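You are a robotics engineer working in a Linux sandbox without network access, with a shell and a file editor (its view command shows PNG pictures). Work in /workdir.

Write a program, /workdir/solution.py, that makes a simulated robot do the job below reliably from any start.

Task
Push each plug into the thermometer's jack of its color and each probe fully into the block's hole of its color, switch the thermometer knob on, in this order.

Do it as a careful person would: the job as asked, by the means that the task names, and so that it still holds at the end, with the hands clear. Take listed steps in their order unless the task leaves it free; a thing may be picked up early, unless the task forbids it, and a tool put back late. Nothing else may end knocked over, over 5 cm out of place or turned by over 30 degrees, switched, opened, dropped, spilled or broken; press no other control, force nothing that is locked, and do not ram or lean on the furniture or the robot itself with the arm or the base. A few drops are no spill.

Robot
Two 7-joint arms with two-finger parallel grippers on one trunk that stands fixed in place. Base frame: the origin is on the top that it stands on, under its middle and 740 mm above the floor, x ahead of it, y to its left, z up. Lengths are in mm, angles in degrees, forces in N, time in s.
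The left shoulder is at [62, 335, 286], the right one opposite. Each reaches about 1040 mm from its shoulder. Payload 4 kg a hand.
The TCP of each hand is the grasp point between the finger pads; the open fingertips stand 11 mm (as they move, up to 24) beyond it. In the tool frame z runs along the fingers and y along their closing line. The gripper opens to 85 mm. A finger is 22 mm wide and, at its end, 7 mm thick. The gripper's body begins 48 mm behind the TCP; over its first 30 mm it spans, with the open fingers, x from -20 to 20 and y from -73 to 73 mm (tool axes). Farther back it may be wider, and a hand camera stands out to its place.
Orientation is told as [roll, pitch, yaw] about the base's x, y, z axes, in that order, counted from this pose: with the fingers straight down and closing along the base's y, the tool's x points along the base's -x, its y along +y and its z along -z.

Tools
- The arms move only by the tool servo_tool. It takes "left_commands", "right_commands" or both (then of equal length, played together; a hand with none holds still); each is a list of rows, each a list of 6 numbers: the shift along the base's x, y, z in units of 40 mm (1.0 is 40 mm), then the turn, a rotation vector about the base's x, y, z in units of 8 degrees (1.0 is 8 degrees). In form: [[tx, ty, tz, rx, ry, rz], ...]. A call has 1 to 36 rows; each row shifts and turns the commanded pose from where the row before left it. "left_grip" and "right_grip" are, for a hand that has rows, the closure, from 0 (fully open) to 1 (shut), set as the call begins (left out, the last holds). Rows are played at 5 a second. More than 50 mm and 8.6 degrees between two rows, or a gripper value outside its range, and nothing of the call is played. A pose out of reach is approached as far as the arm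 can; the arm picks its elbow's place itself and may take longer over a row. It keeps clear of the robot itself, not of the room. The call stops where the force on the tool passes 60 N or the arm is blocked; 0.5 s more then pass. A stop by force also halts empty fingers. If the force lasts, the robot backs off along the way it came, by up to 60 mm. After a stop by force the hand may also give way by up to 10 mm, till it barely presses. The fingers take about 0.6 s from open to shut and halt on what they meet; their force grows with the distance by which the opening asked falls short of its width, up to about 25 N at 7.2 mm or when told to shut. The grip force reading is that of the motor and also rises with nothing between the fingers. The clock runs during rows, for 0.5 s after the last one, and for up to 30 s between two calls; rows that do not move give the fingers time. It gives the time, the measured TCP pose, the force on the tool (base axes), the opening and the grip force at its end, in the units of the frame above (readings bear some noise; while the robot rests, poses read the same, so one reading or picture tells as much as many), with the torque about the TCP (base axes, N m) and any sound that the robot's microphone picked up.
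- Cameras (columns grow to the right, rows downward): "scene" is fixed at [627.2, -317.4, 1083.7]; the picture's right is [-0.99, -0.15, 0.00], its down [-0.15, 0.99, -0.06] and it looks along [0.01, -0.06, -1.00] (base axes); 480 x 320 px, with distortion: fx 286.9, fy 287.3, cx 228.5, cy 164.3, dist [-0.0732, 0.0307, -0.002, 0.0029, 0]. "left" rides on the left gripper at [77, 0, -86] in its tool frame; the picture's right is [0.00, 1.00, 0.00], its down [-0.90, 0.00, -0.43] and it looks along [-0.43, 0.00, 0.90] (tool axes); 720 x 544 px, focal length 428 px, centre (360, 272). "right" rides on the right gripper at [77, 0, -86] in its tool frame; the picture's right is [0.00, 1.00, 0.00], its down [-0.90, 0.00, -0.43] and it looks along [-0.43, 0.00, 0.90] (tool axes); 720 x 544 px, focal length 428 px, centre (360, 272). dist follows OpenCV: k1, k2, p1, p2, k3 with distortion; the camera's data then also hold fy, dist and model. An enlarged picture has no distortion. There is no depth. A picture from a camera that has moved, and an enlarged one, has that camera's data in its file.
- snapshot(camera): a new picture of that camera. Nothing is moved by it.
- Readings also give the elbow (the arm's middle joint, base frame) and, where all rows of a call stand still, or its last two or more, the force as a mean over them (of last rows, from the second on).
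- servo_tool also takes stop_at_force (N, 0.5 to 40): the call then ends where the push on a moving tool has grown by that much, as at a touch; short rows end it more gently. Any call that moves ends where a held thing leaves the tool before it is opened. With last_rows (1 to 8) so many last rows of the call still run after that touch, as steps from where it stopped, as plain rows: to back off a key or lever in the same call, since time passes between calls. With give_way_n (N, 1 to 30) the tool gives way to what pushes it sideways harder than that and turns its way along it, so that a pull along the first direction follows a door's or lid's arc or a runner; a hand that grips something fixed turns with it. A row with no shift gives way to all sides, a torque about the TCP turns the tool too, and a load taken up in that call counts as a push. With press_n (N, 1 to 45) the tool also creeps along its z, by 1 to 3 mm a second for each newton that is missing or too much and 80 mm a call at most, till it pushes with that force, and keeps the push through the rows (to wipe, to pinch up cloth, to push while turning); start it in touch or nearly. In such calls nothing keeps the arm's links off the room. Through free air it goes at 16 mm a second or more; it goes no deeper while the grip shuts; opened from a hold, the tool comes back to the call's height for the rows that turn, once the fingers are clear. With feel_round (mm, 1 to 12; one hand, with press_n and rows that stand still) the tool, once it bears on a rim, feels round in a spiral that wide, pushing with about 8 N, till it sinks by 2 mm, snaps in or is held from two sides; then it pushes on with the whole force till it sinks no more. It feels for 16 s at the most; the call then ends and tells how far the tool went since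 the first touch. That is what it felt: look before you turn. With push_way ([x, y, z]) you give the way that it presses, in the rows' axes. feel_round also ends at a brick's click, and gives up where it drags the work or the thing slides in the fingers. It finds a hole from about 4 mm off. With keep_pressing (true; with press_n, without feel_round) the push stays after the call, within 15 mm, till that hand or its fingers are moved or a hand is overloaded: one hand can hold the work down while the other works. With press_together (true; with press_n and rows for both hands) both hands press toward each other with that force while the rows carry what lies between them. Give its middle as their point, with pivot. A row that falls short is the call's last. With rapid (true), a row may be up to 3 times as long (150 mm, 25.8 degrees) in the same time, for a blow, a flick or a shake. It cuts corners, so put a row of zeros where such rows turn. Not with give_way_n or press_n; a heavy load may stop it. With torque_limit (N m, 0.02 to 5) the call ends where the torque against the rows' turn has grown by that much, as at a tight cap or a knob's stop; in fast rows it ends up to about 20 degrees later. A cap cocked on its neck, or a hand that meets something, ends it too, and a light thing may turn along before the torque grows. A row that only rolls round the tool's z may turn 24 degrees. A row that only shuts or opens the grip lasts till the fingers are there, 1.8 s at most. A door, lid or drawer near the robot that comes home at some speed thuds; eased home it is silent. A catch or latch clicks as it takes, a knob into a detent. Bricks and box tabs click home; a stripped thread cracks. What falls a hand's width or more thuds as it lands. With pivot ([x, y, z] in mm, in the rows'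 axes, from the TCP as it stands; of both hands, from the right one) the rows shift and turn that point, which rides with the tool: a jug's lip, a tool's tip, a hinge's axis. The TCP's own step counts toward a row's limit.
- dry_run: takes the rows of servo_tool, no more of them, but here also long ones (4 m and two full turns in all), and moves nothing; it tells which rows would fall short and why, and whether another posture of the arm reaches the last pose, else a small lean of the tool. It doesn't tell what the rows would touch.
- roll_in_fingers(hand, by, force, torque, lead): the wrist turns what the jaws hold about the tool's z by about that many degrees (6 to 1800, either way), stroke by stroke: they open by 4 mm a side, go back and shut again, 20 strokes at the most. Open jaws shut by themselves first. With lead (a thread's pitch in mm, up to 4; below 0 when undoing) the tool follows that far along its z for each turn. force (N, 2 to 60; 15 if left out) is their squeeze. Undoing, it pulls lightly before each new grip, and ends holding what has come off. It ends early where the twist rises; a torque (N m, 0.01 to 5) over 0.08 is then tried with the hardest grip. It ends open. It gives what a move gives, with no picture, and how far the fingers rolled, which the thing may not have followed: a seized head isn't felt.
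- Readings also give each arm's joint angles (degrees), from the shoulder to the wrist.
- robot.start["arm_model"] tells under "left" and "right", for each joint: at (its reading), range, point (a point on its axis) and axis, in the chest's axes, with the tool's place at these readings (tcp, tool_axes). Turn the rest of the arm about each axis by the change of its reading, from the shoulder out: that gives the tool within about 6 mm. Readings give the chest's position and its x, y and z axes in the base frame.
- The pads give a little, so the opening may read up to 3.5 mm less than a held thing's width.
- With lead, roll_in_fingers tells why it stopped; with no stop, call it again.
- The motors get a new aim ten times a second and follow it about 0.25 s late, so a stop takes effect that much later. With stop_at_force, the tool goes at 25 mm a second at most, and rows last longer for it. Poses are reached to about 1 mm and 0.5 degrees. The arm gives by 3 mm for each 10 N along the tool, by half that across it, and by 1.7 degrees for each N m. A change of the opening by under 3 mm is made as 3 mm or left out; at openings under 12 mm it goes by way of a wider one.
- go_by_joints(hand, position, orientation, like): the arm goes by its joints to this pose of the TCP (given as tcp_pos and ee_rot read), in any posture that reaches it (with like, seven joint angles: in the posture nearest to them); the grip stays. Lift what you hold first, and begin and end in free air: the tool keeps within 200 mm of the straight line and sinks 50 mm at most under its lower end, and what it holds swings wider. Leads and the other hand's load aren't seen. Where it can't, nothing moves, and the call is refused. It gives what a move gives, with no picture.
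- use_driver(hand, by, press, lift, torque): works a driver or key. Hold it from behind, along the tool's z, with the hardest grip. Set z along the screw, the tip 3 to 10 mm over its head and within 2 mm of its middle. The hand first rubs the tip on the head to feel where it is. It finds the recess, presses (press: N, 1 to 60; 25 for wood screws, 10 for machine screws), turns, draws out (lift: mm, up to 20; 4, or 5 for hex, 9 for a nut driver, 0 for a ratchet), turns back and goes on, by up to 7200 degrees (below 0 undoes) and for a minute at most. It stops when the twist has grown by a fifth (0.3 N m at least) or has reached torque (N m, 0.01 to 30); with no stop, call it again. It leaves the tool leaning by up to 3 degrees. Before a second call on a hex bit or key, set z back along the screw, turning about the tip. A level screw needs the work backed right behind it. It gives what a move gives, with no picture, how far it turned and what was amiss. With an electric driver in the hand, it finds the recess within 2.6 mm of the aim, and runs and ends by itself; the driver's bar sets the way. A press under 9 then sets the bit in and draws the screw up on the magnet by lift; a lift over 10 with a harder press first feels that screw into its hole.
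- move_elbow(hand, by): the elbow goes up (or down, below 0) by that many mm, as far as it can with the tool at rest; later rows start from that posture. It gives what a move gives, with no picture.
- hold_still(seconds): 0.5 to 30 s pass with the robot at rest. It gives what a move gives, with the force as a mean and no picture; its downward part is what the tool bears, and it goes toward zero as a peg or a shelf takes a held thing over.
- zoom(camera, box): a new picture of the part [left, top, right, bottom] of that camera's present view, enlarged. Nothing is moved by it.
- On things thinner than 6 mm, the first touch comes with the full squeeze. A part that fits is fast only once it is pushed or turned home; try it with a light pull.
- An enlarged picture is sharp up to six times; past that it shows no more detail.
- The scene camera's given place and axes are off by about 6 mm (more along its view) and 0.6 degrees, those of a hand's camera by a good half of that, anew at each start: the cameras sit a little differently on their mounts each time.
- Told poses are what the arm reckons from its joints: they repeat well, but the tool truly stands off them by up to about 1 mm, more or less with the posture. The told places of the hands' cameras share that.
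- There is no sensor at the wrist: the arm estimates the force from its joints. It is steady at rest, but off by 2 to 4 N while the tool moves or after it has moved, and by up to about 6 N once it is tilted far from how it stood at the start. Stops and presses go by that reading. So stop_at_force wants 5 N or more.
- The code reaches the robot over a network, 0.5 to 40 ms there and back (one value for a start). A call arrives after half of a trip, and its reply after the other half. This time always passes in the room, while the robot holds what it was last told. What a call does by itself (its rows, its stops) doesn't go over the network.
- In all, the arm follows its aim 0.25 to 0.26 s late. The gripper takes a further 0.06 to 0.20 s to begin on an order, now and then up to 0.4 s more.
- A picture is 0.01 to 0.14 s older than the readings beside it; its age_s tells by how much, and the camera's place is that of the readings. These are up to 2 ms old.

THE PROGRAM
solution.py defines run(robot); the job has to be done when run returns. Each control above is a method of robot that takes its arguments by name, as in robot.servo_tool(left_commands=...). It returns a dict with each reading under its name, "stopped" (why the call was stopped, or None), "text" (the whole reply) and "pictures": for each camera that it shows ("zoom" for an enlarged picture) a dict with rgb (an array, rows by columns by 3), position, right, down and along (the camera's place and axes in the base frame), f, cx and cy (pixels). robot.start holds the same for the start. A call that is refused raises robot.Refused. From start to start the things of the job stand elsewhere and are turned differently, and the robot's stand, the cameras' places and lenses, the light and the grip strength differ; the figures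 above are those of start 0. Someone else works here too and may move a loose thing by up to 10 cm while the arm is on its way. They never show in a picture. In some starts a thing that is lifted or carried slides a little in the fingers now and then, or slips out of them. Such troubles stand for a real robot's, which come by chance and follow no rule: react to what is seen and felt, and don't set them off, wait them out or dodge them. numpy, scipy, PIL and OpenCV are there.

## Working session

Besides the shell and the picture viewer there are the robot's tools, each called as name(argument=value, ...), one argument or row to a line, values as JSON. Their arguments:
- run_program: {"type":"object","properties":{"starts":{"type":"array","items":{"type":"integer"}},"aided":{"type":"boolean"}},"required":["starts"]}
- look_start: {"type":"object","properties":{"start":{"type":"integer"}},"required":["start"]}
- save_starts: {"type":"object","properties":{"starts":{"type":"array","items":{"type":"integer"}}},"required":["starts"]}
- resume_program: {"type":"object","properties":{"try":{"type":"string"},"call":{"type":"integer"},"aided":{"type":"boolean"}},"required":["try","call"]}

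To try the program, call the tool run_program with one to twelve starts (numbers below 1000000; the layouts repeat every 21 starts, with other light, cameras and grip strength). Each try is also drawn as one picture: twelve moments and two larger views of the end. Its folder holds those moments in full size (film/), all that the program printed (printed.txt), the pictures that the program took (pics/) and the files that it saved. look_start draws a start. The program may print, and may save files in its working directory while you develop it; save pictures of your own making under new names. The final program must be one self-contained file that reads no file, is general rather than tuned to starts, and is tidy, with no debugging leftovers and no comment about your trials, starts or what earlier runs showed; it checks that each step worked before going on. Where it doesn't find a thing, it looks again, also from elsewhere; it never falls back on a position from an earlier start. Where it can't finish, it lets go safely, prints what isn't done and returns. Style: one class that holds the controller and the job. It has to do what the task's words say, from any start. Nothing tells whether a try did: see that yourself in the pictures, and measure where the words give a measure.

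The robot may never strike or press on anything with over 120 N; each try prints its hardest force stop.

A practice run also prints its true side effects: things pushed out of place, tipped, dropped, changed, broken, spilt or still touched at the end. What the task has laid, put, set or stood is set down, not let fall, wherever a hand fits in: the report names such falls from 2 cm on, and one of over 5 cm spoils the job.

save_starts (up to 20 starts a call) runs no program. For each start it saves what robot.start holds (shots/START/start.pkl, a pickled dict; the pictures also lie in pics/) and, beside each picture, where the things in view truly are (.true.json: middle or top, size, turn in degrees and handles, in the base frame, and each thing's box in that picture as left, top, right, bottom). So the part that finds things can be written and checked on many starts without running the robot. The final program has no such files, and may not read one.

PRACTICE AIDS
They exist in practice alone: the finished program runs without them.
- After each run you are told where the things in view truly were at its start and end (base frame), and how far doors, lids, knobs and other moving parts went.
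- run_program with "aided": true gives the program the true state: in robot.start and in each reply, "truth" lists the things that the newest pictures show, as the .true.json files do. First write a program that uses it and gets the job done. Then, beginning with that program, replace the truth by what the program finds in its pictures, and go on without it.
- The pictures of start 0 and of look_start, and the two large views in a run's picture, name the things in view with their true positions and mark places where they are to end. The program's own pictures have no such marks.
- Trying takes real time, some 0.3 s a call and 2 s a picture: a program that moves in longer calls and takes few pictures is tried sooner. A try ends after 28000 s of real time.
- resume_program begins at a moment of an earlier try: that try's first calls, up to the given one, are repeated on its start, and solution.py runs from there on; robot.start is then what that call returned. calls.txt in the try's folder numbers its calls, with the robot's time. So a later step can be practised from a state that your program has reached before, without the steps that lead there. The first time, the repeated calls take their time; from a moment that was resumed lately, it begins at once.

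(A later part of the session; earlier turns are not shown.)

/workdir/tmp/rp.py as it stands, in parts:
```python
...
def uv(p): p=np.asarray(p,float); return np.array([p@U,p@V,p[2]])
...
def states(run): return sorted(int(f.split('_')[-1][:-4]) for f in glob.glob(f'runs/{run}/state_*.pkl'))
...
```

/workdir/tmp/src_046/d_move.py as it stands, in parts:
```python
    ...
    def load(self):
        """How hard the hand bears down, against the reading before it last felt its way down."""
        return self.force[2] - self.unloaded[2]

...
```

```bash
cd /workdir; cat src/d_move.py
```

```text
    # ------------------------------------------------------------------ reach and clearance

    def posture(self, pose, spare=0.0):
        """Joint angles for a pose with the forearm unrolled; None near a limit or singularity."""
        tcp, axes = pose
        line = tcp - self.hand * axes[:, 2] - self.shoulder
        reach = np.linalg.norm(line)
        if not 300 < reach < self.upper + self.fore - 9 - spare:
            return None
        at_shoulder, at_wrist = (np.degrees(np.arccos((a * a + reach ** 2 - b * b) / (2 * a * reach)))
                                 for a, b in ((self.upper, self.fore), (self.fore, self.upper)))
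        bend = self.angle_between(line, axes[:, 2]) - at_wrist
        if not -40 < bend < 112 - spare / 2:
            return None
        hinge = self.unit(np.cross(line, axes[:, 2]))
        arm = self.turn(hinge, -at_shoulder) @ line / reach
        roll = np.degrees(np.arctan2(axes[:, 0] @ hinge, -axes[:, 1] @ hinge))
        if abs(roll) > 160 - spare or arm[2] < -0.2:
            return None
        swing = self.bearing(arm)
        twist = np.degrees(np.arctan2(hinge @ np.cross(self.heading(swing + 90), arm),
                                      hinge @ self.heading(swing + 90)))
        return np.array([swing, self.angle_between(arm, UP), twist, at_shoulder + at_wrist, 0, bend, roll])

    def strain(self, pose):
        """A cost for poses close to the shoulder, or with the wrist straight or rolled far."""
        joints = self.posture(pose)
        return 1.5 * max(0, joints[3] - 108) + 0.5 * max(0, 10 - joints[5]) + max(0, -100 - joints[6])

    def hand_balls(self, opening):
        """Balls (x, y, z, radius in the tool frame) that cover the fingers, and the rest."""
        tip, half = self.finger_reach(opening), opening / 2
        fingers = [(x, side * (half + 3.5), tip - z, 4.5)
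                   for x, side, z in product((-7, 0, 7), (-1, 1), (4, 12, 20, 28))]
        body = [(0, side * y, z, radius) for side in (-1, 1) for y, z, radius in (
            (half + 9, tip - 32, 12), (half + 17, tip - 54, 14), (half / 2 + 38, -55, 15),
            (52, -74, 17), (24, -68, 21), (0, -68, 21))]
        body += [(x, y, z, 6) for x, y, z in product((75, 93), (-9, 9), (-106, -84))]
        body += [(58, y, -148, 26) for y in (-26, 0, 26)]
        body += [(-42, y, z, 15) for y, z in product((-10, 10), (-97, -120))]
        body += [(0, 0, -z, 46) for z in range(125, 330, 40)]
        return np.array(fingers, float), np.array(body, float)

    def rod_distance(self, points, part, tail=10.0):
        """How far points are from the surface of a part and of a straight `tail` of its cord."""
        size = self.PARTS[part.kind]
        offset = points - part.centre
        along = offset @ part.axis
        return np.min([np.linalg.norm(offset - np.clip(along, low, high)[:, None] * part.axis, axis=1) - radius
                       for low, high, radius in ((3 - size.half, size.half, size.radius),
                                                 (-size.half - size.pin, size.half + tail, 2.2))], 0)

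    def clearance(self, pose, balls, table=True):
        """The least gap between balls on the tool and the table, wall, racks and seated parts."""
        points = pose[0] + balls[:, :3] @ pose[1].T
        gaps = [points[:, 2] if table else np.full(len(points), np.inf)]
        if self.table:
            inward = (points - self.table.front) @ self.table.inward
            gaps.append(self.TABLE_DEPTH - inward)
            # Nothing is known of the room beside the table, so the arm does not stretch out there.
            gaps.append(np.maximum(inward + 110, 850 - np.linalg.norm((points - self.shoulder)[:, :2], axis=1)))
        boxes = [(self.on_rack(rack, 0, (rack.back - rack.front) / 2), rack.yaw, self.RACK_HALF,
                  (rack.back + rack.front) / 2, rack.top) for rack in self.racks.values()]
        if "plug" in self.racks:
            meter = self.racks["plug"]
            boxes.append((self.on_rack(meter, *self.KNOB_PLACE), meter.yaw, 8, 15, self.KNOB_TOP))
        for centre, yaw, length, width, top in boxes:
            local = np.abs((points - centre) @ self.turn(UP, yaw)) - (length, width, 0)
            local[:, 2] = points[:, 2] - top
            gaps.append(np.linalg.norm(np.maximum(local, 0), axis=1) + np.minimum(local.max(1), 0))
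        gaps += [self.rod_distance(points, self.seated_part(*name)) for name in self.seated]
        return float((np.min(gaps, 0) - balls[:, 3]).min())

    @staticmethod
    def between(start, end, about, step, turn=7.5):
        """Poses from after `start` up to `end` that carry the tool's point `about` straight."""
        first, last = (tcp + axes @ about for tcp, axes in (start, end))
        spin = Rotation.from_matrix(end[1] @ start[1].T).as_rotvec(degrees=True)
        length = np.linalg.norm(last - first) + np.radians(np.linalg.norm(spin)) * np.linalg.norm(about)
        count = int(max(1, np.ceil(length / step), np.ceil(np.linalg.norm(spin) / turn)))
        shares = np.arange(1, count + 1) / count
        turned = Rotation.from_rotvec(np.outer(shares, spin), degrees=True).as_matrix() @ start[1]
        return [(first + share * (last - first) - axes @ about, axes) for share, axes in zip(shares, turned)]

    def drawn_in(self, poses, about, centre, limit):
        """The poses, shifted level so that the tool's point `about` strays no farther from
        `centre` than `limit`, or than it is in the first or last of them."""
        offsets = [tcp + axes @ about - centre for tcp, axes in poses]
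        limit = max(limit, np.linalg.norm(offsets[0]), np.linalg.norm(offsets[-1]))
        excess = [np.linalg.norm(offset[:2]) - np.sqrt(max(limit ** 2 - offset[2] ** 2, 0)) for offset in offsets]
        return [(tcp - max(over, 0) * self.unit(offset * (1, 1, 0)), axes)
                for (tcp, axes), offset, over in zip(poses, offsets, excess)]

    def raised(self, pose, level, draw, ease):
        """A pose lifted to `level`, drawn toward the shoulder and eased toward an unbent wrist."""
        tcp, axes = pose
        lift, outward = max(level - tcp[2], 0), self.unit((tcp - self.shoulder) * (1, 1, 0))
        easy = self.unit(outward / 2 - UP)
        tilt = self.turn(self.unit(np.cross(axes[:, 2], easy)),
                         ease * min(lift / 80, 1) * self.angle_between(axes[:, 2], easy))
        return tcp + lift * UP - outward * min(draw, lift / 2), tilt @ axes

    def route(self, goal, height):
        """Poses that lead to the goal at `height` or as much above it as needed; None if none."""
        start, balls = (self.tcp, self.axes), np.vstack(self.hand_balls(self.opening))
        if self.held:
            size = self.PARTS[self.held.kind]
            rod = self.held.centre + np.outer(np.linspace(2 - size.half - size.pin, size.half, 9), self.held.axis)
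            balls = np.vstack([balls, np.c_[rod, np.full(9, 3.0)]])
        margin = min(8.0, self.clearance(start, balls) - 1.5, self.clearance(goal, balls) - 1.5)
        middle = (start[0] + goal[0]) / 2
        outward = self.unit((middle - self.shoulder) * (1, 1, 0))
        upright = (self.shoulder * (1, 1, 0) + outward * min(540, (middle - self.shoulder) @ outward)
                   + middle[2] * UP, self.leaning(outward, UP, 0))
        for ease, via, rise, draw in product((0, 0.4, 0.8), ([], [upright]), (0, 30, 70, 120, 180), (0, 60)):
            level = max(height, min(start[0][2], goal[0][2])) + rise
            stops = [start] + [self.raised(pose, level, draw, ease) for pose in [start] + via + [goal]] + [goal]
            poses = [start] + [pose for a, b in zip(stops, stops[1:]) if a[0] is not b[0]
                               for pose in self.between(a, b, np.zeros(3), 22 if self.held else 36)]
            poses = self.drawn_in(poses, -self.hand * UP, self.shoulder, self.upper + self.fore - 25)
            if self.held and (self.held.colour, "plug") in self.seated:
                poses = self.drawn_in(poses, self.held.centre + 30 * self.held.axis,
                                      self.socket(self.racks["plug"], self.held.colour) + 40 * UP, self.SLACK_REACH)
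            poses = [pose for a, b in zip(poses, poses[1:]) for pose in self.between(a, b, np.zeros(3), 45, 8)]
            joints = [self.posture(pose) for pose in poses]
            wound = np.sum(self.wrap(np.diff([self.bearing(axes[:, 1]) for _, axes in poses])))
            if (all(q is not None for q in joints[6:] + joints[-1:]) and not (self.held and abs(wound) > 240)
                    and np.all(np.abs(np.diff([q[6] for q in joints if q is not None])) < 60)
                    and all(self.clearance(pose, balls) >= margin for pose in poses)):
                return poses
        return None

    # ------------------------------------------------------------------ motion

    def read(self, reply):
        self.opening, self.joints = reply["right_grip_width"], reply["right_joint angles"]
        self.force, self.hinges = np.array(reply["right_force"], float), self.joint_axes(self.joints)
        axes = Rotation.from_euler("xyz", reply["right_ee_rot"], degrees=True).as_matrix() @ self.DOWNWARD
        self.tcp, self.axes = self.corrected((np.array(reply["right_tcp_pos"]), axes), self.hinges, self.offsets)
        return reply

    def play(self, poses, rest=0, **options):
        """Leads the tool through poses, then rests for some rows. Returns the last reply."""
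        rows, (tcp, axes) = [], (self.tcp, self.axes)
        for pose in poses:
            spin = Rotation.from_matrix(pose[1] @ axes.T).as_rotvec(degrees=True)
            rows.append([*((pose[0] - tcp) / 40).tolist(), *(spin / 8).tolist()])
            tcp, axes = pose
        rows += [[0.0] * 6] * rest
        for first in range(0, len(rows), 36):
            reply = self.read(self.robot.servo_tool(right_commands=rows[first:first + 36], **options))
            self.snapped |= "snap" in reply["text"]
            if reply["stopped"]:
                break
        return reply

    def move(self, pose, step=20.0, about=(0.0, 0.0, 0.0), **options):
        return self.play(self.between((self.tcp, self.axes), pose, np.array(about), step), **options)

    def shift(self, offset, step=20.0, **options):
        return self.move((self.tcp + offset, self.axes), step, **options)

    def settle(self, pose, about):
        """Moves to a pose and trims what the arm misses sideways at the tool's point `about`."""
        self.move(pose, about=about, rest=1)
        for _ in range(2):
            miss = (pose[0] + pose[1] @ about - self.tcp - self.axes @ about) * (1, 1, 0)
            if np.linalg.norm(miss) < 0.8:
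                break
            self.shift(miss, rest=1)

    def open_to(self, width):
        return self.play([], rest=3, right_grip=float(np.clip(1 - width / 85, 0, 1)))

    def load(self):
        """How hard the hand bears down, against the reading before it last felt its way down."""
        return self.force[2] - self.unloaded[2]

    def press(self, force, poses=(), rest=6, **options):
        self.play(poses, rest, press_n=float(np.clip(force + self.unloaded[2], 1, 45)), push_way=[0, 0, -1], **options)

    def ease_off(self):
        """Takes back a press, which otherwise outlasts its call."""
        self.press(3)

    def lower(self, depth, early, step=3.0):
        """Lowers the hand till it touches something. True if it did.

        The force reading can jump as the arm sets off, so a touch in the first `early` mm
        only counts when it comes again.
        """
        top, self.unloaded = self.tcp[2], self.force
        for _ in range(3):
            touched = self.shift((top - depth - self.tcp[2]) * UP, step, stop_at_force=6)["stopped"]
            if not touched or top - self.tcp[2] > early:
                break
        return bool(touched)

    def travel(self, goal, height=0.0):
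        """Goes to a pose by a clear route."""
        for _ in range(5):
            poses = self.route(goal, height)
            if poses:
                stopped = self.play(poses, rest=1)["stopped"] or ""
                if not stopped and 2 < np.linalg.norm(self.tcp - goal[0]) < 12:
                    self.move(goal, rest=1)
                self.check_hold()
                if np.linalg.norm(self.tcp - goal[0]) < 5 and np.trace(self.axes.T @ goal[1]) > 2.997:
                    return
                # A tug of the cord reads as if the part had left the fingers.
                if "left the tool" in stopped:
                    continue
            elif self.held:
                break
            self.unwind(self.tcp * (1, 1, 0) + max(self.tcp[2], 190) * UP, self.axes)
        raise self.Setback("the hand does not get where it is sent")

    def unwind(self, tcp, axes):
        """Lifts the hand and takes it to a pose, or near it, with the arm in its usual posture."""
        self.shift(max(0, 190 - self.tcp[2]) * UP)
        if abs(self.joints[2]) > 45:
            with suppress(self.robot.Refused):
                self.read(self.robot.move_elbow(hand="right", by=300))
        angles = Rotation.from_matrix(axes @ self.DOWNWARD).as_euler("xyz", degrees=True)
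        for draw in (0, 60, 120):
            place = tcp + draw * self.unit((self.shoulder - tcp) * (1, 1, 0))
            joints = self.posture((place, axes))
            if joints is None:
                continue
            for like in (joints.tolist(), self.joints):
                with suppress(self.robot.Refused):
                    self.read(self.robot.go_by_joints(hand="right", position=place.tolist(),
                                                      orientation=angles.tolist(), like=like))
                    return

    def go_home(self):
        """Takes the empty hand high over the table's edge, and the arm into its usual posture."""
        outward = self.unit((self.racks["plug"].centre - self.shoulder) * (1, 1, 0))
        home = self.shoulder + 560 * outward + 40 * UP, self.leaning(UP, -outward, 48)
        with suppress(self.Setback):
            self.travel(home, self.safe_height())
        if np.abs(self.posture(home) - self.joints).max() > 45:
            self.unwind(*home)

    def holding(self):
        return bool(self.held) and self.opening > 0.6 * self.held_width - 1.1

    def check_hold(self):
        if self.held and not self.holding():
            raise self.Setback("it slipped from the fingers")

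    # ------------------------------------------------------------------ looking about

    def look(self):
        return self.view_of(self.robot.snapshot(camera="right")["pictures"]["right"])

    def look_closely(self, view, point):
        """An enlarged picture of a point of the tool frame, which an ordinary view helps to aim."""
        x, y = self.project(view, view.tool[0] + view.tool[1] @ point).round().astype(int).tolist()
        y = min(y, view.shade.shape[0] - 45)
        return self.view_of(self.robot.zoom(camera="right", box=[x - 60, y - 45, x + 60, y + 45])["pictures"]["zoom"])

    def safe_height(self):
        """How high the empty hand travels to pass over the cords of what is seated."""
        return max([120.0] + [self.RACKS[kind].top + 150 for _, kind in self.seated])

    def look_at(self, target, distance, tilt=12.0, swing=0.0):
        """Takes a picture of a place from about that distance, tilt and swing round it."""
        _, lift, swivel, _, roll, bend, _ = self.joints
        if self.racks and (lift < -10 or abs(swivel) > 60 or abs(roll) > 90 or bend < 0):
            self.go_home()
        home = self.table.yaw - 90 if self.table else self.bearing(self.shoulder - target)
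        balls = np.vstack(self.hand_balls(self.opening))
        choices = product((0, 40, 90, 160), (0, -12, 12, 24), (0, -25, 25, -50, 50, -75))
        for farther, steeper, aside in sorted(choices, key=lambda c: c[0] / 3 + abs(c[1]) + abs(c[2]) / 3):
            side, slant = self.heading(home + swing + aside), np.radians(tilt + steeper)
            axes = self.leaning(UP, side, 74.5 - tilt - steeper)
            camera = target + (distance + farther) * (UP * np.cos(slant) + side * np.sin(slant))
            pose = camera - axes @ self.CAMERA, axes
            if (self.posture(pose, 10) is not None and self.clearance(pose, balls) > 30
                    and self.route(pose, self.safe_height())):
                self.travel(pose, self.safe_height())
                return self.look()
        raise self.Setback("no place to look from")

    def update_racks(self, view):
        """Measures anew the racks that the view shows, and returns their kinds."""
        seen = set()
        for kind, rack in self.racks.items():
            for half in (10, 130):
                found = self.find_rack(view, kind, rack.centre, half, rack)
                found = found and self.refine_rack(view, found)
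                if found:
                    self.racks[kind] = found
                    seen.add(kind)
                    break
        return seen

    def survey(self):
        """Finds the thermometer, the block and the table, and calibrates the hand camera."""
        for direction in (5, -20, 30, 5):
            target = (self.shoulder + 520 * self.heading(direction)) * (1, 1, 0)
            view = self.look_at(target, 520, 10 if direction else 25)
            racks = {kind: self.find_rack(view, kind, target, 320) for kind in self.RACKS}
            table = all(racks.values()) and self.find_table(view, racks["plug"])
            if table:
                break
        else:
            raise self.Setback("the thermometer and the block are not to be seen")
        self.racks, self.table = racks, table
        middle = sum(rack.centre for rack in racks.values()) / 2
        views = [view] + [self.look_at(middle, *stance)
                          for stance in ((300, 15, 0), (300, 8, 45), (280, 25, -60), (240, 42, 0))]
        for kind, rack in racks.items():
            found = filter(None, (self.find_rack(view, kind, rack.centre, 60) for view in views))
            self.racks[kind] = max(found, key=lambda seen: seen.faintest)
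        mount, offsets, error = self.calibrate(views)
        if error > 0.6 or min(rack.faintest for rack in self.racks.values()) < 0.4:
            raise self.Setback("the pictures of the sockets do not agree")
        self.mount, self.offsets = mount, offsets
        for view in views:
            view.origin, view.axes = self.mounted(view, mount, offsets)
        self.play([], rest=1)
        self.update_racks(views[1])
        self.table = self.find_table(views[0], self.racks["plug"]) or self.table

    def note_parts(self, view, colours):
        """Remembers where the view shows loose parts, and returns the names of those."""
        found = {}
        for colour in colours:
            for part in reversed(self.find_parts(view, colour)):
                found[colour, part.kind] = part
        self.loose.update(found)
        return set(found)

    def table_point(self, along, inward):
        """A point of the table, measured along it from the thermometer and in from its edge."""
        middle = (self.racks["plug"].centre - self.table.front) @ self.table.along
        return self.table.front + (middle + along) * self.table.along + inward * self.table.inward

    def sweep(self, wanted, looks=1):
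        """Looks over the table, part by part, till all the wanted parts have been seen."""
        self.loose, self.overview = {}, []
        for along, inward, distance, tilt, swing in ((-90, 190, 460, 8, 0), (230, 180, 430, 15, -30),
                                                     (0, 230, 380, 0, 0), (-200, 200, 380, 15, 40),
                                                     (380, 220, 400, 20, -45), (0, 80, 380, 25, 0)):
            view = self.look_at(self.table_point(along, inward), distance, tilt, swing)
            self.update_racks(view)
            self.note_parts(view, self.COLOURS)
            self.overview.append(view)
            if set(wanted) <= set(self.loose) and len(self.overview) >= looks:
                break
```

```bash
cd /workdir; cat tmp/ev2.py tmp/raw.py tmp/lg.py tmp/t100.py tmp/t90.py src/z_dev.py src/x_film.py src/x_order.py build.sh | head -c 12000
```

```text
# ev2.py run...: terse per-step events
import sys,re
for run in sys.argv[1:]:
  L=open(f'runs/{run}/log.txt').read().split('\n'); n=0; o=[run]
  for l in L:
    m=re.match(r' +#(\d+)',l)
    if m: n=int(m[1])
    l=re.sub(r' +',' ',l)
    if 'heard' in l: o.append(l.split('heard: ')[1])
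    if m:=re.match(r'> (install|park) \(\((\w+),(\w+)',l): o.append('\n%d %s %s%s'%(n,m[2],m[3],' park' if m[1]=='park' else ''))
    if m:=re.match(r'> let_go \(<\w+ \w+ c=\[ ?(\d+)\S* +(\d+).*hd=(\S+)',l): o.append('%d lay(%s,%s,%s)'%(n,*m.groups()))
    if m:=re.match(r'> (examine|brush|draw_out|seat|tow|switch|lift_clear|check_row)',l): o.append('%d %s'%(n,m[1]))
    if m:=re.match(r'< standing_out (\S+)',l): o.append('out=%s'%m[1].replace('.00','').replace('.50','.5'))
    if m:=re.match(r'< push_on_end (\S+)',l): o.append('felt=%s'%m[1][:-1])
    if m:=re.match(r'< find_point (.*)',l): o.append('pt=%s'%(','.join(m[1].strip('[]').split()[:2])))
    if l.startswith('< enter False') or l.startswith('!!'): o.append('%d %s'%(n,l))
    if m:=re.match(r'> (turn_part) \(\((\w+),\w+\),?(.*)\)',l): o.append('%d %s(%s,%s)'%(n,m[1][:4],m[2],m[3]))
    if m:=re.match(r'< arch_side (.*)',l): o.append('arch'+m[1])
    if 'limit at 60' in l: o.append('%d FORCE'%n)
    if 'feel_ro' in l: o.append('feel')
  print(' '.join(o))
# raw.py scale cols run:n,n ...
import sys,cv2,numpy as np
from pv import pic
s,c=float(sys.argv[1]),int(sys.argv[2]); ims=[]
for a in sys.argv[3:]:
    r,ns=a.split(':')
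    for n in ns.split(','):
        im=cv2.imread(pic(r,int(n))); im=(255*(im/255.)**0.75).astype(np.uint8); im=cv2.resize(im,(int(720*s),int(544*s)),interpolation=cv2.INTER_AREA); cv2.putText(im,f'{r[9:]}:{n}',(3,14),0,0.5,(0,255,255),1); ims.append(im)
while len(ims)%c: ims.append(ims[0]*0)
cv2.imwrite('tmp/a.png',np.vstack([np.hstack(ims[i:i+c]) for i in range(0,len(ims),c)]))
# lg.py run a b [w]: log between calls a and b
import sys,re
L=open(f'runs/{sys.argv[1]}/log.txt').read().split('\n'); a,b=int(sys.argv[2]),int(sys.argv[3]); n=0; w=int(sys.argv[4]) if len(sys.argv)>4 else 130
for l in L:
    m=re.match(r' +#(\d+)',l)
    if m: n=int(m[1])
    if a<=n<=b:
        l=re.sub(r'stopped in row \d+ \(right hand\)','STOP',re.sub(r' q \[[^\]]*\]| servo| push_wa=\[0, 0, -1\]|command=| t=\d+| right','',l))
        print(re.sub(r' +',' ',l.replace('the force on the tool changed by as much as was asked; the','touch'))[:w])
# true height of seated probes over time
from rp import *
for run in sys.argv[1:]:
    prev={}; o=[]
    for n in states(run):
        s=pickle.load(open(f'runs/{run}/state_{n:03d}.pkl','rb'))
        for c,k in s['seated']:
            t=s['truth'].get(f'{c} {k}')
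            if t:
                z=t['centre'][2]
                if prev.get((c,k),46 if k=='plug' else 70)!=z: o.append(f'{n}:{c[0]}{k[:2]}={z:g}')
                prev[c,k]=z
    print(run,*o)
from rp import *
run=sys.argv[1]; a,b=int(sys.argv[2]),int(sys.argv[3])
for n in states(run):
    if a<=n<=b:
        s=pickle.load(open(f'runs/{run}/state_{n:03d}.pkl','rb'))
        print(n,*['%s %s %.1f'%(k,uv(r.centre),r.yaw+45) for k,r in s['racks'].items()])


# ---------------- dev wrapper
import time, functools, traceback, pickle
np.set_printoptions(precision=1, suppress=True, linewidth=220)
_U=np.array([1,-1,0])/2**.5;_V=np.array([1,1,0])/2**.5
def _uv(p): p=np.asarray(p,float); return np.array([p@_U,p@_V,p[2]])
_f=open('log.txt','w')
def LOG(*a): print(*a,file=_f,flush=True)
def _fmt(x):
    if isinstance(x,Record):
        d=vars(x)
        if 'axis' in d: return '<%s %s c=%s hd=%.0f sl=%.0f%s>'%(x.colour,x.kind,_uv(x.centre),ThermometerJob.wrap(ThermometerJob.bearing(x.axis)+45),np.degrees(np.arcsin(np.clip(x.axis[2],-1,1))),' m=%.2f'%x.misfit if 'misfit' in d else '')
        if 'lean' in d: return '<grip %d %d %d r%d cost %.0f>'%(x.lean,x.twist,x.slide,x.roll,d.get('cost',-1))
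        if 'rays' in d: return '<view %s>'%d.get('n')
        if 'order' in d: return '<rack %s %s %.1f>'%(x.kind,_uv(x.centre),x.yaw+45)
    if isinstance(x,(tuple,list)): return '('+','.join(map(_fmt,x))+')'
    if isinstance(x,np.ndarray) and x.shape==(3,): return str(_uv(x))
    if isinstance(x,float): return '%.2f'%x
    return str(x)
class _Robot:
    def __init__(s,r): s.r=r; s.n=0; s.start=r.start; s.Refused=r.Refused; s.truth={}
    def __getattr__(s,name):
        def call(**k):
            s.n+=1
            try: out=getattr(s.r,name)(**k)
            except s.r.Refused as e: LOG('    #%d REFUSED'%s.n,name,str(e)[:160]); raise
            for t in out.get('truth') or []: s.truth[t['name']]=t
            if 'right_tcp_pos' in out:
                kk={a:(len(b) if 'commands' in a else round(b,2) if isinstance(b,float) else b) for a,b in k.items()}
                LOG('    #%d t=%.0f'%(s.n,out['t']),name[:5],*['%s=%s'%(a.replace('right_','')[:7],b) for a,b in kk.items()],_uv(out['right_tcp_pos']),'q',np.round(out['right_joint angles']).astype(int),'F',_uv(out.get('right_mean force',out['right_force'])),'w',out['right_grip_width'],(out['stopped'] or '')[:90],*[l for l in out['text'].split('\n') if 'heard' in l])
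            else: LOG('    #%d'%s.n,name,k.get('camera'))
            return out
        return call
def _wrap(name):
    f=getattr(ThermometerJob,name)
    @functools.wraps(f)
    def g(self,*a,**k):
        if name in _ENTER: LOG('>',name,_fmt(a))
        try: r=f(self,*a,**k)
        except ThermometerJob.Setback as e:
            if not hasattr(e,'logged'): LOG('!!',name,e); e.logged=1
            raise
        if name in('look','look_closely'):
            r.n=self.robot.n; self._last=r.tool; LOG('  held',_fmt(self.held and self.in_room(self.held,r.tool))) if name!='look' else 0
            pickle.dump(dict(tcp=self.tcp,axes=self.axes,opening=self.opening,mount=self.mount,offsets=self.offsets,joints=self.joints,hinges=self.hinges,held=self.held,racks=dict(self.racks),seated=set(self.seated),home=set(self.home),sources=dict(self.sources),slants=dict(self.slants),table=self.table,span=self.span,from_right=set(self.from_right),loose=dict(self.loose),truth=dict(self.robot.truth)),open('state_%03d.pkl'%r.n,'wb'))
        elif name in _EXIT:
            LOG('<',name,_fmt(r))
            p=r[0] if name=='inspect' else r
            if isinstance(p,Record) and hasattr(p,'axis'):
                t=self.robot.truth.get(p.colour+' '+p.kind)
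                if t: LOG('  truth',_uv(t['centre']),'hd',t['yaw']+135,'tilt',t.get('tilt'),'err',_uv(p.centre-p.axis*(2 if p.kind=='plug' else 30)-t['centre']))
        if name=='touch_top':
            p=self.in_room(self.held,(self.tcp,self.axes)); h=self.held; tc=self._last[0]+self._last[1]@h.centre; ax=self._last[1]@h.axis
            t=self.robot.truth.get(p.colour+' '+p.kind)
            if t: LOG('  touched err',_uv(tc-ax*(2 if p.kind=='plug' else 30)-t['centre']))
        if name=='survey': LOG('mount',self.mount,self.offsets.round(2).tolist(),_fmt(list(self.racks.values())),self.table.yaw)
        if name=='sweep': LOG('loose',_fmt(list(self.loose.values())))
        return r
    setattr(ThermometerJob,name,g)
_ENTER="lift_clear survey examine park let_go push_on_end turn_part grip_standing take_out check_row clear_socket sweep brush draw_out inspect hover pick lay_down seat install switch_on tow go_home".split()
_EXIT='entangled arch_side draw_out inspect examine push_on_end find_point choose_grip fit_held calibrate find_hole cords_near standing_out find_knob enter hover lead_order'.split()
for _n in set(_ENTER+_EXIT+['look','look_closely','touch_top']):
    if hasattr(ThermometerJob,_n): _wrap(_n)
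def run(robot):
    t=time.time()
    try: ThermometerJob(_Robot(robot)).run()
    except Exception as e: print('ENDED',repr(e)[:80]); LOG(traceback.format_exc())
    print('real %.0f s'%(time.time()-t))

_lift0,_travel0,_row0=ThermometerJob.lift_clear,ThermometerJob.travel,ThermometerJob.check_row
def _lift(self,c):
    self._film=True
    try: _lift0(self,c)
    finally: self._film=False
def _travel(self,*a):
    _travel0(self,*a)
    if getattr(self,'_film',0) and self.held: self.robot.snapshot(camera='scene')
ThermometerJob.lift_clear,ThermometerJob.travel=_lift,_travel

_run0=ThermometerJob.run
def _run(self):
    _run0(self); self.look_at(self.table_point(0,230),330,10)
ThermometerJob.run=_run

_run0=ThermometerJob.run
def _run(self):
    _run0(self); self.look_at(self.table_point(0,230),330,10)
ThermometerJob.run=_run
#!/bin/bash
cd /workdir/src
cat a_head.py a2_init.py b_geom.py c_see.py d_move.py e_job.py > ../tmp/job.py
if [ "$1" = final ]; then cp ../tmp/job.py ../solution.py; else cat ../tmp/job.py z_dev.py $1 > ../solution.py; fi
python3 -m py_compile ../solution.py && wc -l ../solution.py
```

```bash
cd /workdir; export PYTHONPATH=$PYTHONPATH:tmp; python3 tmp/lg.py 040_start87 655 705 150 | head -120; python3 tmp/raw.py 0.55 3 040_start87:$(ls runs/040_start87/state_*.pkl | sed 's/.*state_//;s/.pkl//' | awk '$1>=660 && $1<=712' | head -9 | tr '\n' ',' | sed 's/,$//')
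```

```text
 #655 11 [672.7 90.9 345.5] F [-1.2 2.1 -1.5] w 85.3 
 #656 snapshot
loose (<red probe c=[747.1 290. 7. ] hd=70 sl=0 m=0.07>)
 #657 11 [746.8 219. 145.2] F [ 0.6 1.7 -1.9] w 85.3 
 #658 snapshot
> sweep (((red,probe)),3)
 #659 11 [673.6 90.1 345.4] F [ 0.4 0.8 -1.4] w 85.3 
 #660 snapshot
 #661 11 [926.6 62.5 301.8] F [ 0.9 0.8 -1.6] w 85.3 
 #662 snapshot
 #663 9 [764.5 178.8 276.1] F [ 0.7 1.2 -2. ] w 85.3 
 #664 snapshot
loose (<red probe c=[732.5 276.8 7. ] hd=74 sl=-0 m=0.09>)
> examine (<red probe c=[746.8 290.3 7. ] hd=70 sl=0 m=0.07>,<view 660>)
 #665 13 [667.7 225.8 123.8] F [ 0.4 1.2 -1.5] w 85.3 
 #666 snapshot
> go_home ()
 #667 9 [718. 151.9 325.6] F [-0.5 1.1 -1.8] w 85.3 
 #668 16 [789.1 197.2 123.1] F [ 0.7 1.3 -0.6] w 85.3 
 #669 snapshot
< examine <red probe c=[737.4 271.3 63.1] hd=74 sl=19 m=0.09>
 truth [729. 244. 54.] hd 246.0 tilt 72 err [ 0.4 0.1 -0.6]
 #670 9 [736.3 200.9 200.6] F [ 0.3 1.1 -0.8] w 85.3 
 #671 snapshot
< inspect (<red probe c=[737.4 271.3 63.1] hd=74 sl=19 m=0.09>,<view 671>)
 truth [729. 244. 54.] hd 246.0 tilt 72 err [ 0.4 0.1 -0.6]
< choose_grip <grip 23 0 12 r0 cost 45>
> hover (<red probe c=[737.4 271.3 63.1] hd=74 sl=19 m=0.09>,<view 671>,<grip 23 0 12 r0 cost 45>)
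 #672 3 grip=0.47 [736.5 200.7 200.8] F [ 0.3 1. -0.7] w 45.1 
 #673 10 [740.1 280.1 142.3] F [-0. -0.6 -1.9] w 45.1 
 #674 snapshot
< hover <red probe c=[737.6 270.9 63. ] hd=73 sl=24 m=0.07>
 truth [729. 244. 54.] hd 246.0 tilt 72 err [ 0.6 0.7 -3.2]
> pick (<red probe c=[737.6 270.9 63. ] hd=73 sl=24 m=0.07>,<grip 23 0 12 r0 cost -1>)
 #675 3 grip=0.71 [740.3 280.2 141.8] F [-0.1 -0.5 -2.2] w 25.1 
 #676 3 [739.4 277.5 104.2] F [ 0.7 1.8 -1.2] w 25.1 
 #677 7 stop_at=6 [739.4 277.5 84.5] F [-0.1 0.6 0.3] w 25.1 
 #678 4 grip=1.0 [739.2 277.6 85. ] F [-0.5 0.8 0.8] w 12.7 
 #679 4 [739.1 278. 129.9] F [ 0.2 0.9 -1.7] w 13.2 
> seat ()
 #680 15 [625.5 155.8 238.1] F [ 3.4 3. -6.2] w 13.2 
 #681 2 [625.7 155.4 240.3] F [ 3.9 3. -6.5] w 13.2 
 #682 snapshot
 #683 6 [631.2 105.8 266.4] F [ 0.4 3.1 -8.8] w 13.2 
 #684 snapshot
< arch_side -1
 #685 7 [667. 165.3 240.4] F [ 1.1 2.4 -1.6] w 13.2 
 #686 snapshot
 #687 6 [684.2 119.2 263.5] F [ -0.9 3.6 -10.1] w 13.2 
 #688 2 [685.4 118.6 265.3] F [ 4.2 5.1 -10.2] w 13.2 
 #689 snapshot
 #690 14 [622.5 297.6 211.3] F [ 0.4 0.8 -2.6] w 13.2 
 #691 2 [623. 298.8 209.1] F [ 1.3 1.1 -1.6] w 13.2 
 #692 snapshot
< find_hole None
< fit_held <red probe c=[616.2 316. 193.7] hd=112 sl=82 m=145.18>
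 truth [618.7 311.8 164. ] hd 262.0 tilt 9 err [-1. 0.4 0. ]
 #693 5 [625. 297.1 206.7] F [ 0.3 1.6 -2.8] w 13.2 
 #694 snapshot
< find_hole None
< fit_held <red probe c=[615.8 313.1 193. ] hd=87 sl=79 m=244.06>
 truth [617.3 313.2 164. ] hd 266.0 tilt 4 err [-1.8 -6. -0.4]
 #695 5 [624.7 295.8 204. ] F [ 1.8 1.6 -2.7] w 13.2 
 #696 snapshot
< find_hole None
< fit_held <red probe c=[617.5 317. 194.1] hd=-93 sl=75 m=88.33>
 truth [621.5 314.7 166. ] hd 250.0 tilt 7 err [-3.7 10.1 -0.9]
 #697 6 [624.5 298.5 210. ] F [ 2.1 2.1 -1.2] w 13.2 
 #698 snapshot
< find_hole None
< fit_held <red probe c=[614.1 317.4 194.6] hd=113 sl=78 m=230.91>
 truth [619.4 306.9 168. ] hd 256.0 tilt 18 err [-2.9 5. -2.8]
 #699 5 [627.6 294.5 204.2] F [ 1.8 2.5 -1.2] w 13.2 
 #700 snapshot
< find_hole None
< fit_held <red probe c=[619.8 303.9 211.2] hd=117 sl=-10 m=161.17>
 truth [620.1 310.4 165. ] hd 255.0 tilt 6 err [ 12.9 -33. 51.5]
!! seat the hand cannot come to its socket
> lay_down ()
!! lay_down there is no free spot to lay it down
 #701 36 stop_at=6 [627.3 294.8 178.8] F [ 1.6 2.5 -0.5] w 13.2 STOP: touch
 #702 3 grip=0.47 [627.3 294.8 178.8] F [ 1.9 1.9 -1.1] w 44.8 
 #703 3 [641.3 267.7 225.4] F [ 1.3 2.8 -6.7] w 44.8 
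> install ((red,probe))
> clear_socket ((red,probe))
 #704 3 grip=0.0 [641.1 267.9 224.8] F [ 1.5 2.1 -6.4] w 84.5 
 #705 13 [606.4 266.9 219.2] F [ 0. 1.3 -1.1] w 84.8 
```

View /workdir/tmp/a.png

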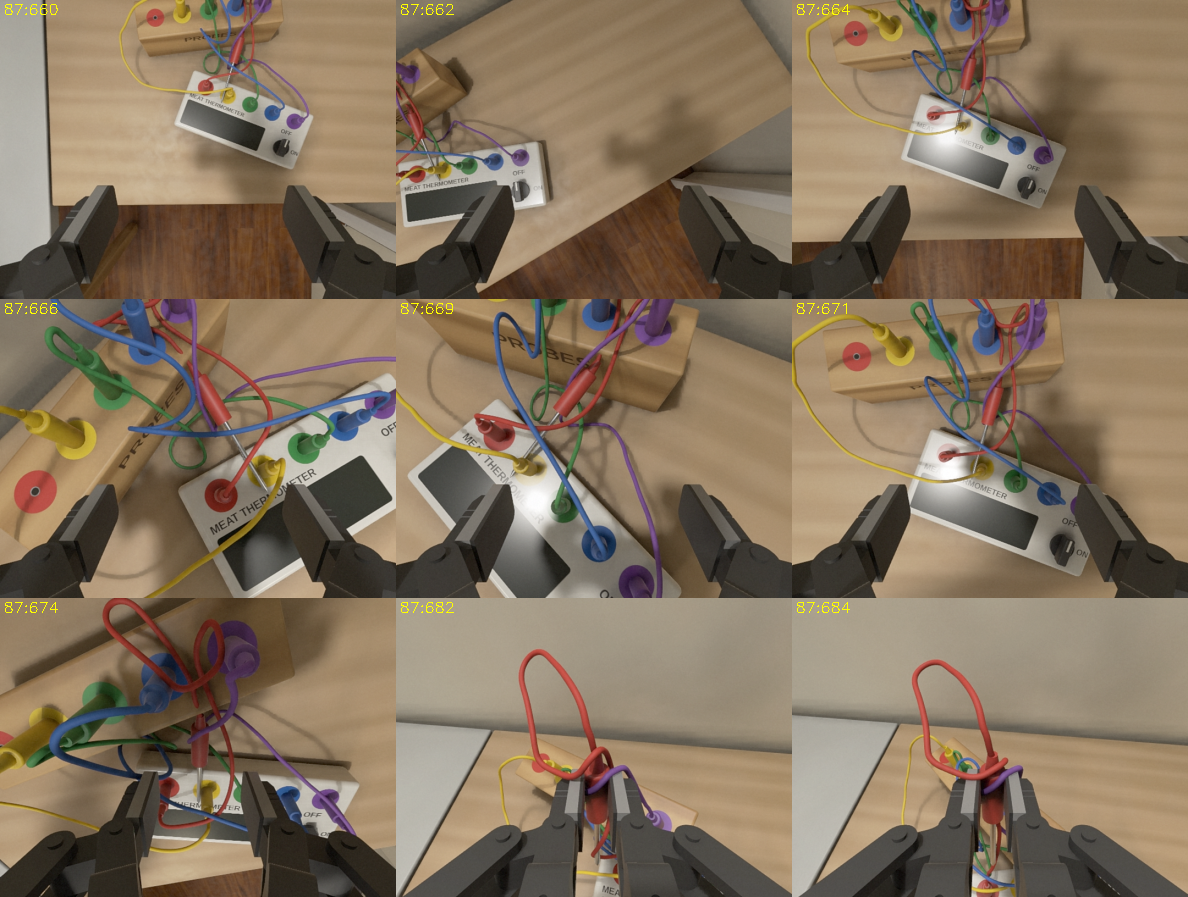

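```bash
cd /workdir; export PYTHONPATH=$PYTHONPATH:tmp; python3 tmp/ev2.py 040_start87 | cut -c1-420 | head -20; python3 tmp/lg.py 040_start87 612 655 150 | head -90
```

```text
040_start87 
21 purple plug 39 seat snap out=1 felt=-0.3 
70 green plug 91 seat snap out=-1 felt=-0.1 
122 yellow plug 144 lay(762,49,-1) 162 seat snap out=-1 felt=-0.0 
192 red plug 214 lay(762,49,-1) 231 seat snap out=0 out=-1.5 felt=-0.1 
264 red probe park 285 lay(526,74,1) 
288 yellow probe park 305 lay(490,105,1) 
308 blue plug 331 lay(762,49,-1) 348 seat snap out=-1.5 felt=0.2 
379 blue probe park 398 lay(955,89,156) 401 check_row out=-2 out=-1 out=-1 out=-2 out=-0.5 
404 green probe 422 seat arch-1 pt=0.2,0.1 snap out=0 out=0 felt=0.1 
460 purple probe 476 seat arch-1 pt=0.2,0.1 snap out=0.5 felt=0.3 
513 blue probe 516 turn(purple,80) 540 seat arch-1 pt=-0.3,-0.3 snap out=0 felt=0.4 
575 yellow probe 578 turn(green,80) 602 seat arch-1 pt=0.8,0.1 snap out=1 out=-1 felt=0.1 
646 red probe 664 examine 679 seat arch-1 700 !! seat the hand cannot come to its socket 700 !! lay_down there is no free spot to lay it down 
703 red probe 724 examine 728 tow 728 !! tow there is no way to grip it 
728 red probe 736 examine 740 tow 740 !! tow there is no way to grip it 
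740 red probe 748 examine 752 tow 752 !! tow there is no way to grip it 
752 red probe 760 examine 764 tow 764 !! tow there is no way to grip it 
764 red probe 772 examine 776 tow 776 !! tow there is no way to grip it
 #612 2 [650.9 301. 188.1] F [ 1.6 2.3 -1.8] w 13.2 
 #613 2 [652.3 300. 187.9] F [ 0.9 2.2 -1.6] w 13.2 
 #614 2 [650.9 299.9 188. ] F [ 1.3 1.7 -1.2] w 13.2 
 #615 zoom
 held <yellow probe c=[643.2 318.1 173.3] hd=-46 sl=90>
< find_point [0.8 0.1 0. ]
< find_hole [648.9 320.9 80. ]
 #616 2 [655.9 303.1 188.4] F [-0.6 2.4 -1. ] w 13.2 
 #617 2 [657.9 302.2 189. ] F [ 0.1 2.3 -1.3] w 13.2 
 #618 2 [656.6 303.1 188.6] F [-0.1 2.1 -1.2] w 13.2 
 #619 11 stop_at=6 [656.2 303.1 175.7] F [ 1. 2.1 -1.9] w 13.2 
< enter True
 #620 14 stop_at=12 [656.5 302.9 147.2] F [ 2.2 2.1 -1.8] w 13.2 STOP: touch
 #621 6 press_n=14.8 [656.5 303.4 136.2] F [-0.7 -1.8 7.9] w 13.2 
 #622 6 press_n=14.8 [656.3 303.1 119.6] F [-0. 2.5 4. ] w 13.2 
 #623 6 press_n=14.8 [656.4 303.1 114.2] F [-1.2 -2.7 11.4] w 13.2 heard: snap
 #624 6 press_n=14.8 [656.3 303. 114.1] F [-0.9 -0.5 14.6] w 13.2 
 #625 6 press_n=1.8 [656.1 302.8 114.2] F [0.3 3.1 3.6] w 13.2 
 #626 3 grip=0.68 [656.1 302.7 114.2] F [ 0.4 1. -1.1] w 27.3 
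 #627 1 [655.6 301.3 121.7] F [ 1.1 1.8 -2.1] w 27.3 
 #628 3 [668.8 266. 146.4] F [ 0.7 2.1 -2.2] w 27.3 
> push_on_end ((yellow,probe),9)
 #629 3 grip=0.68 [669. 266.1 146.9] F [ 0.5 2.7 -1.6] w 27.3 
 #630 7 [667. 261.8 155.6] F [ 1.9 2.9 -1.2] w 27.3 
 #631 snapshot
< standing_out 1.00
 #632 3 grip=0.0 [667. 261.8 155.4] F [ 2. 3. -1.4] w 85.3 
 #633 14 [649.5 269.7 216.8] F [-0.1 0.6 -0.3] w 85.3 
 #634 snapshot
< find_hole None
 #635 3 grip=0.68 [649.5 269.5 216.6] F [-0. 0.8 -0.3] w 27.3 
 #636 13 [666.8 261.9 156.1] F [ 0.9 2.6 -1.3] w 27.3 
 #637 snapshot
< standing_out -1.00
 #638 1 grip=0.88 [663.1 272.2 142. ] F [ 1.6 3.1 -1.4] w 10.5 
 #639 3 [654.6 304.3 142.2] F [ 0.6 2.8 -1. ] w 10.5 
 #640 2 [654.4 305.3 141.9] F [ 1.1 2.5 -1.4] w 10.5 
 #641 6 stop_at=6 [654.6 305.9 134.4] F [ 1.1 2.3 -0.4] w 10.5 STOP: touch 
 #642 12 press_n=7.6 [654.6 306. 133.9] F [0.5 0.9 6.9] w 10.5 
 #643 6 press_n=1.6 [654.6 306.1 134.3] F [0.5 1.8 2.9] w 10.5 
 #644 3 grip=0.68 [654.4 305.8 132.9] F [ 1.1 2.8 -0.5] w 27.3 
 #645 1 [654.7 306. 142.6] F [ 1. 2.7 -1.9] w 27.3 
 #646 3 [666.7 263. 150.6] F [ 0.9 2.5 -1.2] w 27.3 
< push_on_end 0.14
> install ((red,probe))
> clear_socket ((red,probe))
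 #647 3 grip=0.0 [666.8 263. 150.5] F [ 0.7 2.5 -1.4] w 85.3 
 #648 14 [606.2 266.2 217. ] F [-0.1 1.4 -2.6] w 85.3 
 #649 snapshot
< cords_near set()
< cords_near {'yellow'}
 #650 3 grip=0.0 [606.3 266.1 216.8] F [-0.1 1.4 -2.6] w 85.3 
> sweep (((red,probe)))
 #651 10 [674.6 90.7 346.7] F [ 0.4 0.5 -0.9] w 85.3 
 #652 snapshot
loose (<red probe c=[746.7 290.4 7. ] hd=70 sl=0 m=0.08>)
< entangled False
> inspect ((red,probe))
 #653 11 [745.4 219.4 143.8] F [ 0.6 1. -1.6] w 85.3 
 #654 snapshot
> sweep (((red,probe)))
 #655 11 [672.7 90.9 345.5] F [-1.2 2.1 -1.5] w 85.3 
```

```bash
cd /workdir; export PYTHONPATH=$PYTHONPATH:tmp; cat > tmp/t101.py <<'E'
# true place of a part over time: t101.py run 'red probe' a b
from rp import *
run=sys.argv[1]; prev=None
for n in states(run):
    if not int(sys.argv[3])<=n<=int(sys.argv[4]): continue
    s=pickle.load(open(f'runs/{run}/state_{n:03d}.pkl','rb'))
    t=s['truth'].get(sys.argv[2])
    if t:
        c=np.array(t['centre'],float)
        if prev is None or np.linalg.norm(c-prev)>4: print(n,uv(c),t['yaw']+135,t.get('tilt'),end=' | ')
        prev=c
E
python3 tmp/t101.py 040_start87 'red probe' 250 670; echo; ls runs/040_start87/state_*.pkl | sed 's/.*state_//;s/.pkl//' | awk '$1>=570 && $1<=655' | tr '\n' ' '
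```

```text
253 [876.1 150.6   7. ] 244.0 90 | 291 [495.   72.1   7. ] 181.0 90 | 478 [697.9 197.3  80. ] -16.0 41 | 480 [738.9 215.7  79. ] -12.0 42 | 482 [734.  229.1  63. ] 301.0 63 | 487 [728.3 222.   55. ] 300.0 70 | 589 [729. 244.  54.] 246.0 72 | 
578 589 592 594 597 604 606 608 615 631 634 637 649 652 654 
```

```bash
cd /workdir; export PYTHONPATH=$PYTHONPATH:tmp; ls runs/040_start87/state_*.pkl | sed 's/.*state_//;s/.pkl//' | awk '$1>=285 && $1<=490' | tr '\n' ' '; python3 tmp/raw.py 0.55 3 040_start87:291,311,407,409,463,466,468,471,478
```

```text
291 293 295 298 315 318 320 322 325 340 343 350 352 371 383 386 388 391 404 411 413 416 424 426 428 433 445 449 452 463 466 468 471 478 480 482 487 
```

```bash
cd /workdir; export PYTHONPATH=$PYTHONPATH:tmp; python3 tmp/raw.py 0.55 3 040_start87:291,315,383,411,463,466,468,471,478
```

```text
(no output)
```

View /workdir/tmp/a.png

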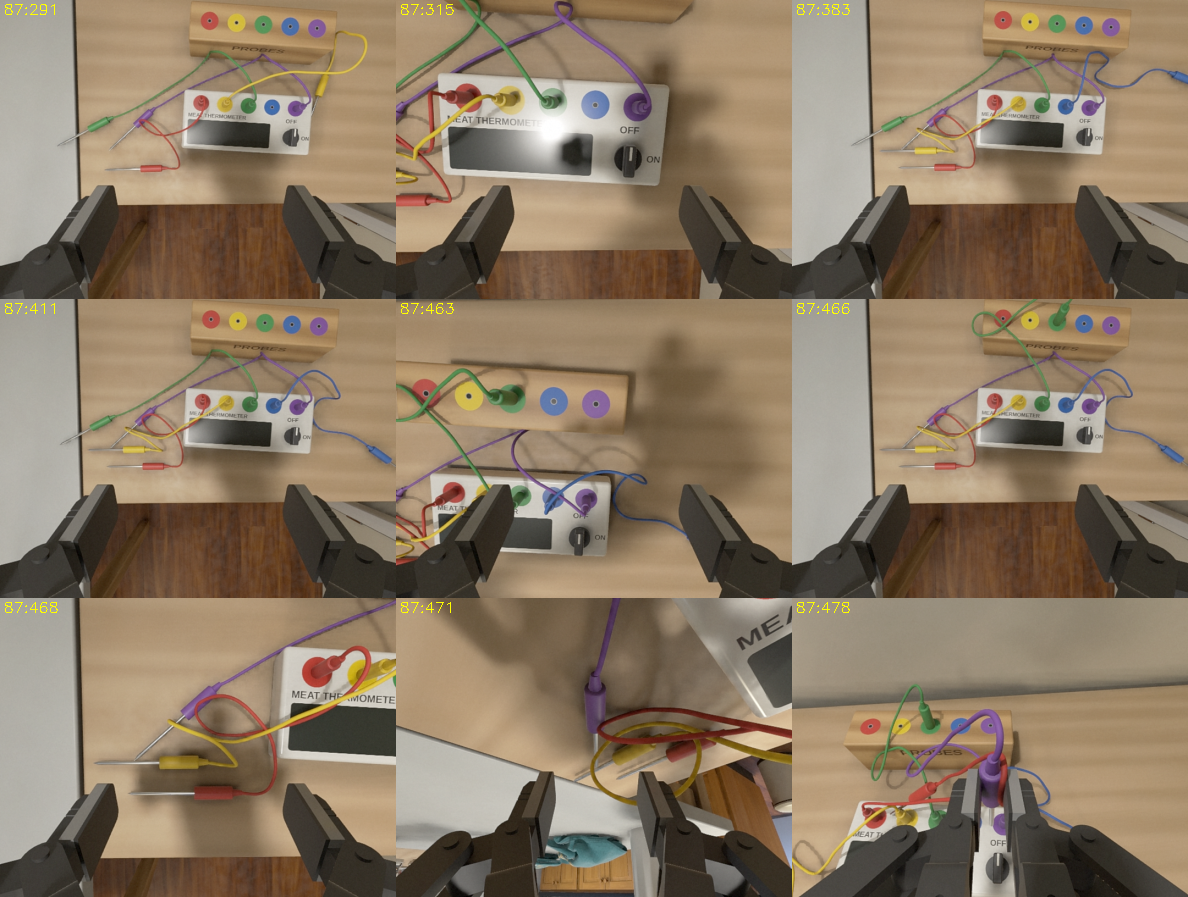

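```bash
cd /workdir; export PYTHONPATH=$PYTHONPATH:tmp; python3 tmp/ev2.py 040_start100 040_start121 040_start104| cut -c1-330 | awk '!(/not to be seen/ && seen[$2$3]++>1)'; ls runs/040_start100/state_*.pkl | sed 's/.*state_//;s/.pkl//' | tr '\n' ' ' | cut -c1-400
```

```text
040_start100 
18 purple plug 40 lay(744,69,150) 53 seat feel snap out=-1 felt=0.0 
87 green plug 109 seat snap out=0 felt=0.1 
138 yellow plug 149 lift_clear 174 lay(899,115,77) 191 seat feel snap out=0 out=2 felt=0.0 
230 red plug 282 examine 286 examine 294 lift_clear 343 examine 361 !! pick the fingers did not close on it alone 
361 red plug 415 examine 419 !! inspect it is not to be seen 
419 red plug 473 examine 477 !! inspect it is not to be seen 
040_start121 
19 purple plug 37 lay(705,70,150) 50 seat snap out=-0.5 felt=0.4 
80 green plug 100 seat snap out=0 felt=0.1 
129 yellow plug 140 lift_clear 164 lay(899,116,77) 182 lay(765,70,30) 196 seat snap out=2.5 felt=0.0 
226 red plug 245 lift_clear 269 lay(894,191,62) 287 lay(765,70,45) 304 seat snap out=-1.5 felt=0.1 
334 red probe park 358 lay(598,59,31) 
361 yellow probe park 410 examine 418 examine 426 !! inspect it is not to be seen 
426 yellow probe park 478 examine 486 examine 494 !! inspect it is not to be seen 
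494 blue plug 512 seat snap out=0.5 felt=0.1 
542 blue probe park 560 lay(948,100,151) 563 check_row out=-1.5 out=-1 out=-1 out=-1.5 out=0 
566 green probe 580 seat arch-1 pt=0.1,-0.2 snap out=-1.5 out=0 felt=0.5 
619 purple probe 635 seat arch-1 pt=-0.1,-0.3 snap out=1 felt=0.5 
667 blue probe 670 turn(purple,80) 694 seat arch1 pt=-0.,-0.4 snap out=-1.5 felt=0.6 
882 red probe 885 turn(green,80) 896 turn(green,80) 921 seat arch-1 pt=-0.,-0. out=2.5 out=4.5 out=4.5 snap felt=0.7 out=0.5 out=-1 felt=-0.2 
040_start104 
21 purple plug 39 seat snap out=0 felt=0.3 
69 green plug 89 seat snap out=1 felt=0.0 
119 yellow plug 142 lay(768,59,0) 156 seat snap out=-1 felt=0.2 
190 red plug 211 lay(768,59,0) 228 seat feel snap out=0.5 felt=0.2 
259 red probe park 277 lay(525,74,0) 
280 yellow probe park 297 lay(716,49,160) 
300 blue plug 319 lay(626,48,-15) 336 seat feel snap out=-0.5 felt=0.3 
366 blue probe park 384 lay(974,77,155) 387 check_row out=-2 out=-2 out=0.5 out=0 out=0 
390 green probe 405 seat arch-1 pt=0.2,0.1 snap out=0.5 out=-1 felt=-0.1 
447 purple probe 464 seat arch-1 476 brush pt=0.5,-1.4 out=7.5 out=3.5 snap felt=2.6 out=3 felt=2.5 out=2.5 felt=2.8 out=2.5 felt=0.5 
552 blue probe 568 seat arch-1 pt=0.2,-0.2 snap out=0.5 felt=0.4 
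602 yellow probe 618 seat arch-1 pt=-0.1,-0.6 snap out=-0.5 out=0 felt=-0.1 
658 red probe 675 seat 676 !! seat it slipped from the fingers 
676 red probe 697 seat arch-1 pt=0.1,-0.6 snap out=0 out=0 felt=0.5 740 check_row out=-1.5 out=-1.5 out=-0.5 out=-1.5 out=-1.5 744 check_row out=-2 out=0 out=-0.5 out=-2 out=0 747 switch
003 005 007 009 011 015 018 021 024 027 030 033 045 048 055 057 059 079 091 094 096 098 100 103 111 113 130 142 145 147 149 151 153 155 158 179 181 183 186 193 195 215 219 222 233 236 238 240 242 244 246 248 250 252 254 256 258 260 262 264 266 268 270 272 274 276 278 280 282 284 286 288 290 292 294 296 298 300 302 304 306 308 310 312 314 316 318 320 322 324 326 328 330 332 334 336 338 341 343 345 
```

```bash
cd /workdir; export PYTHONPATH=$PYTHONPATH:tmp; python3 tmp/raw.py 0.55 3 040_start100:145,149,179,181,186,236,242,284,288
```

```text
(no output)
```

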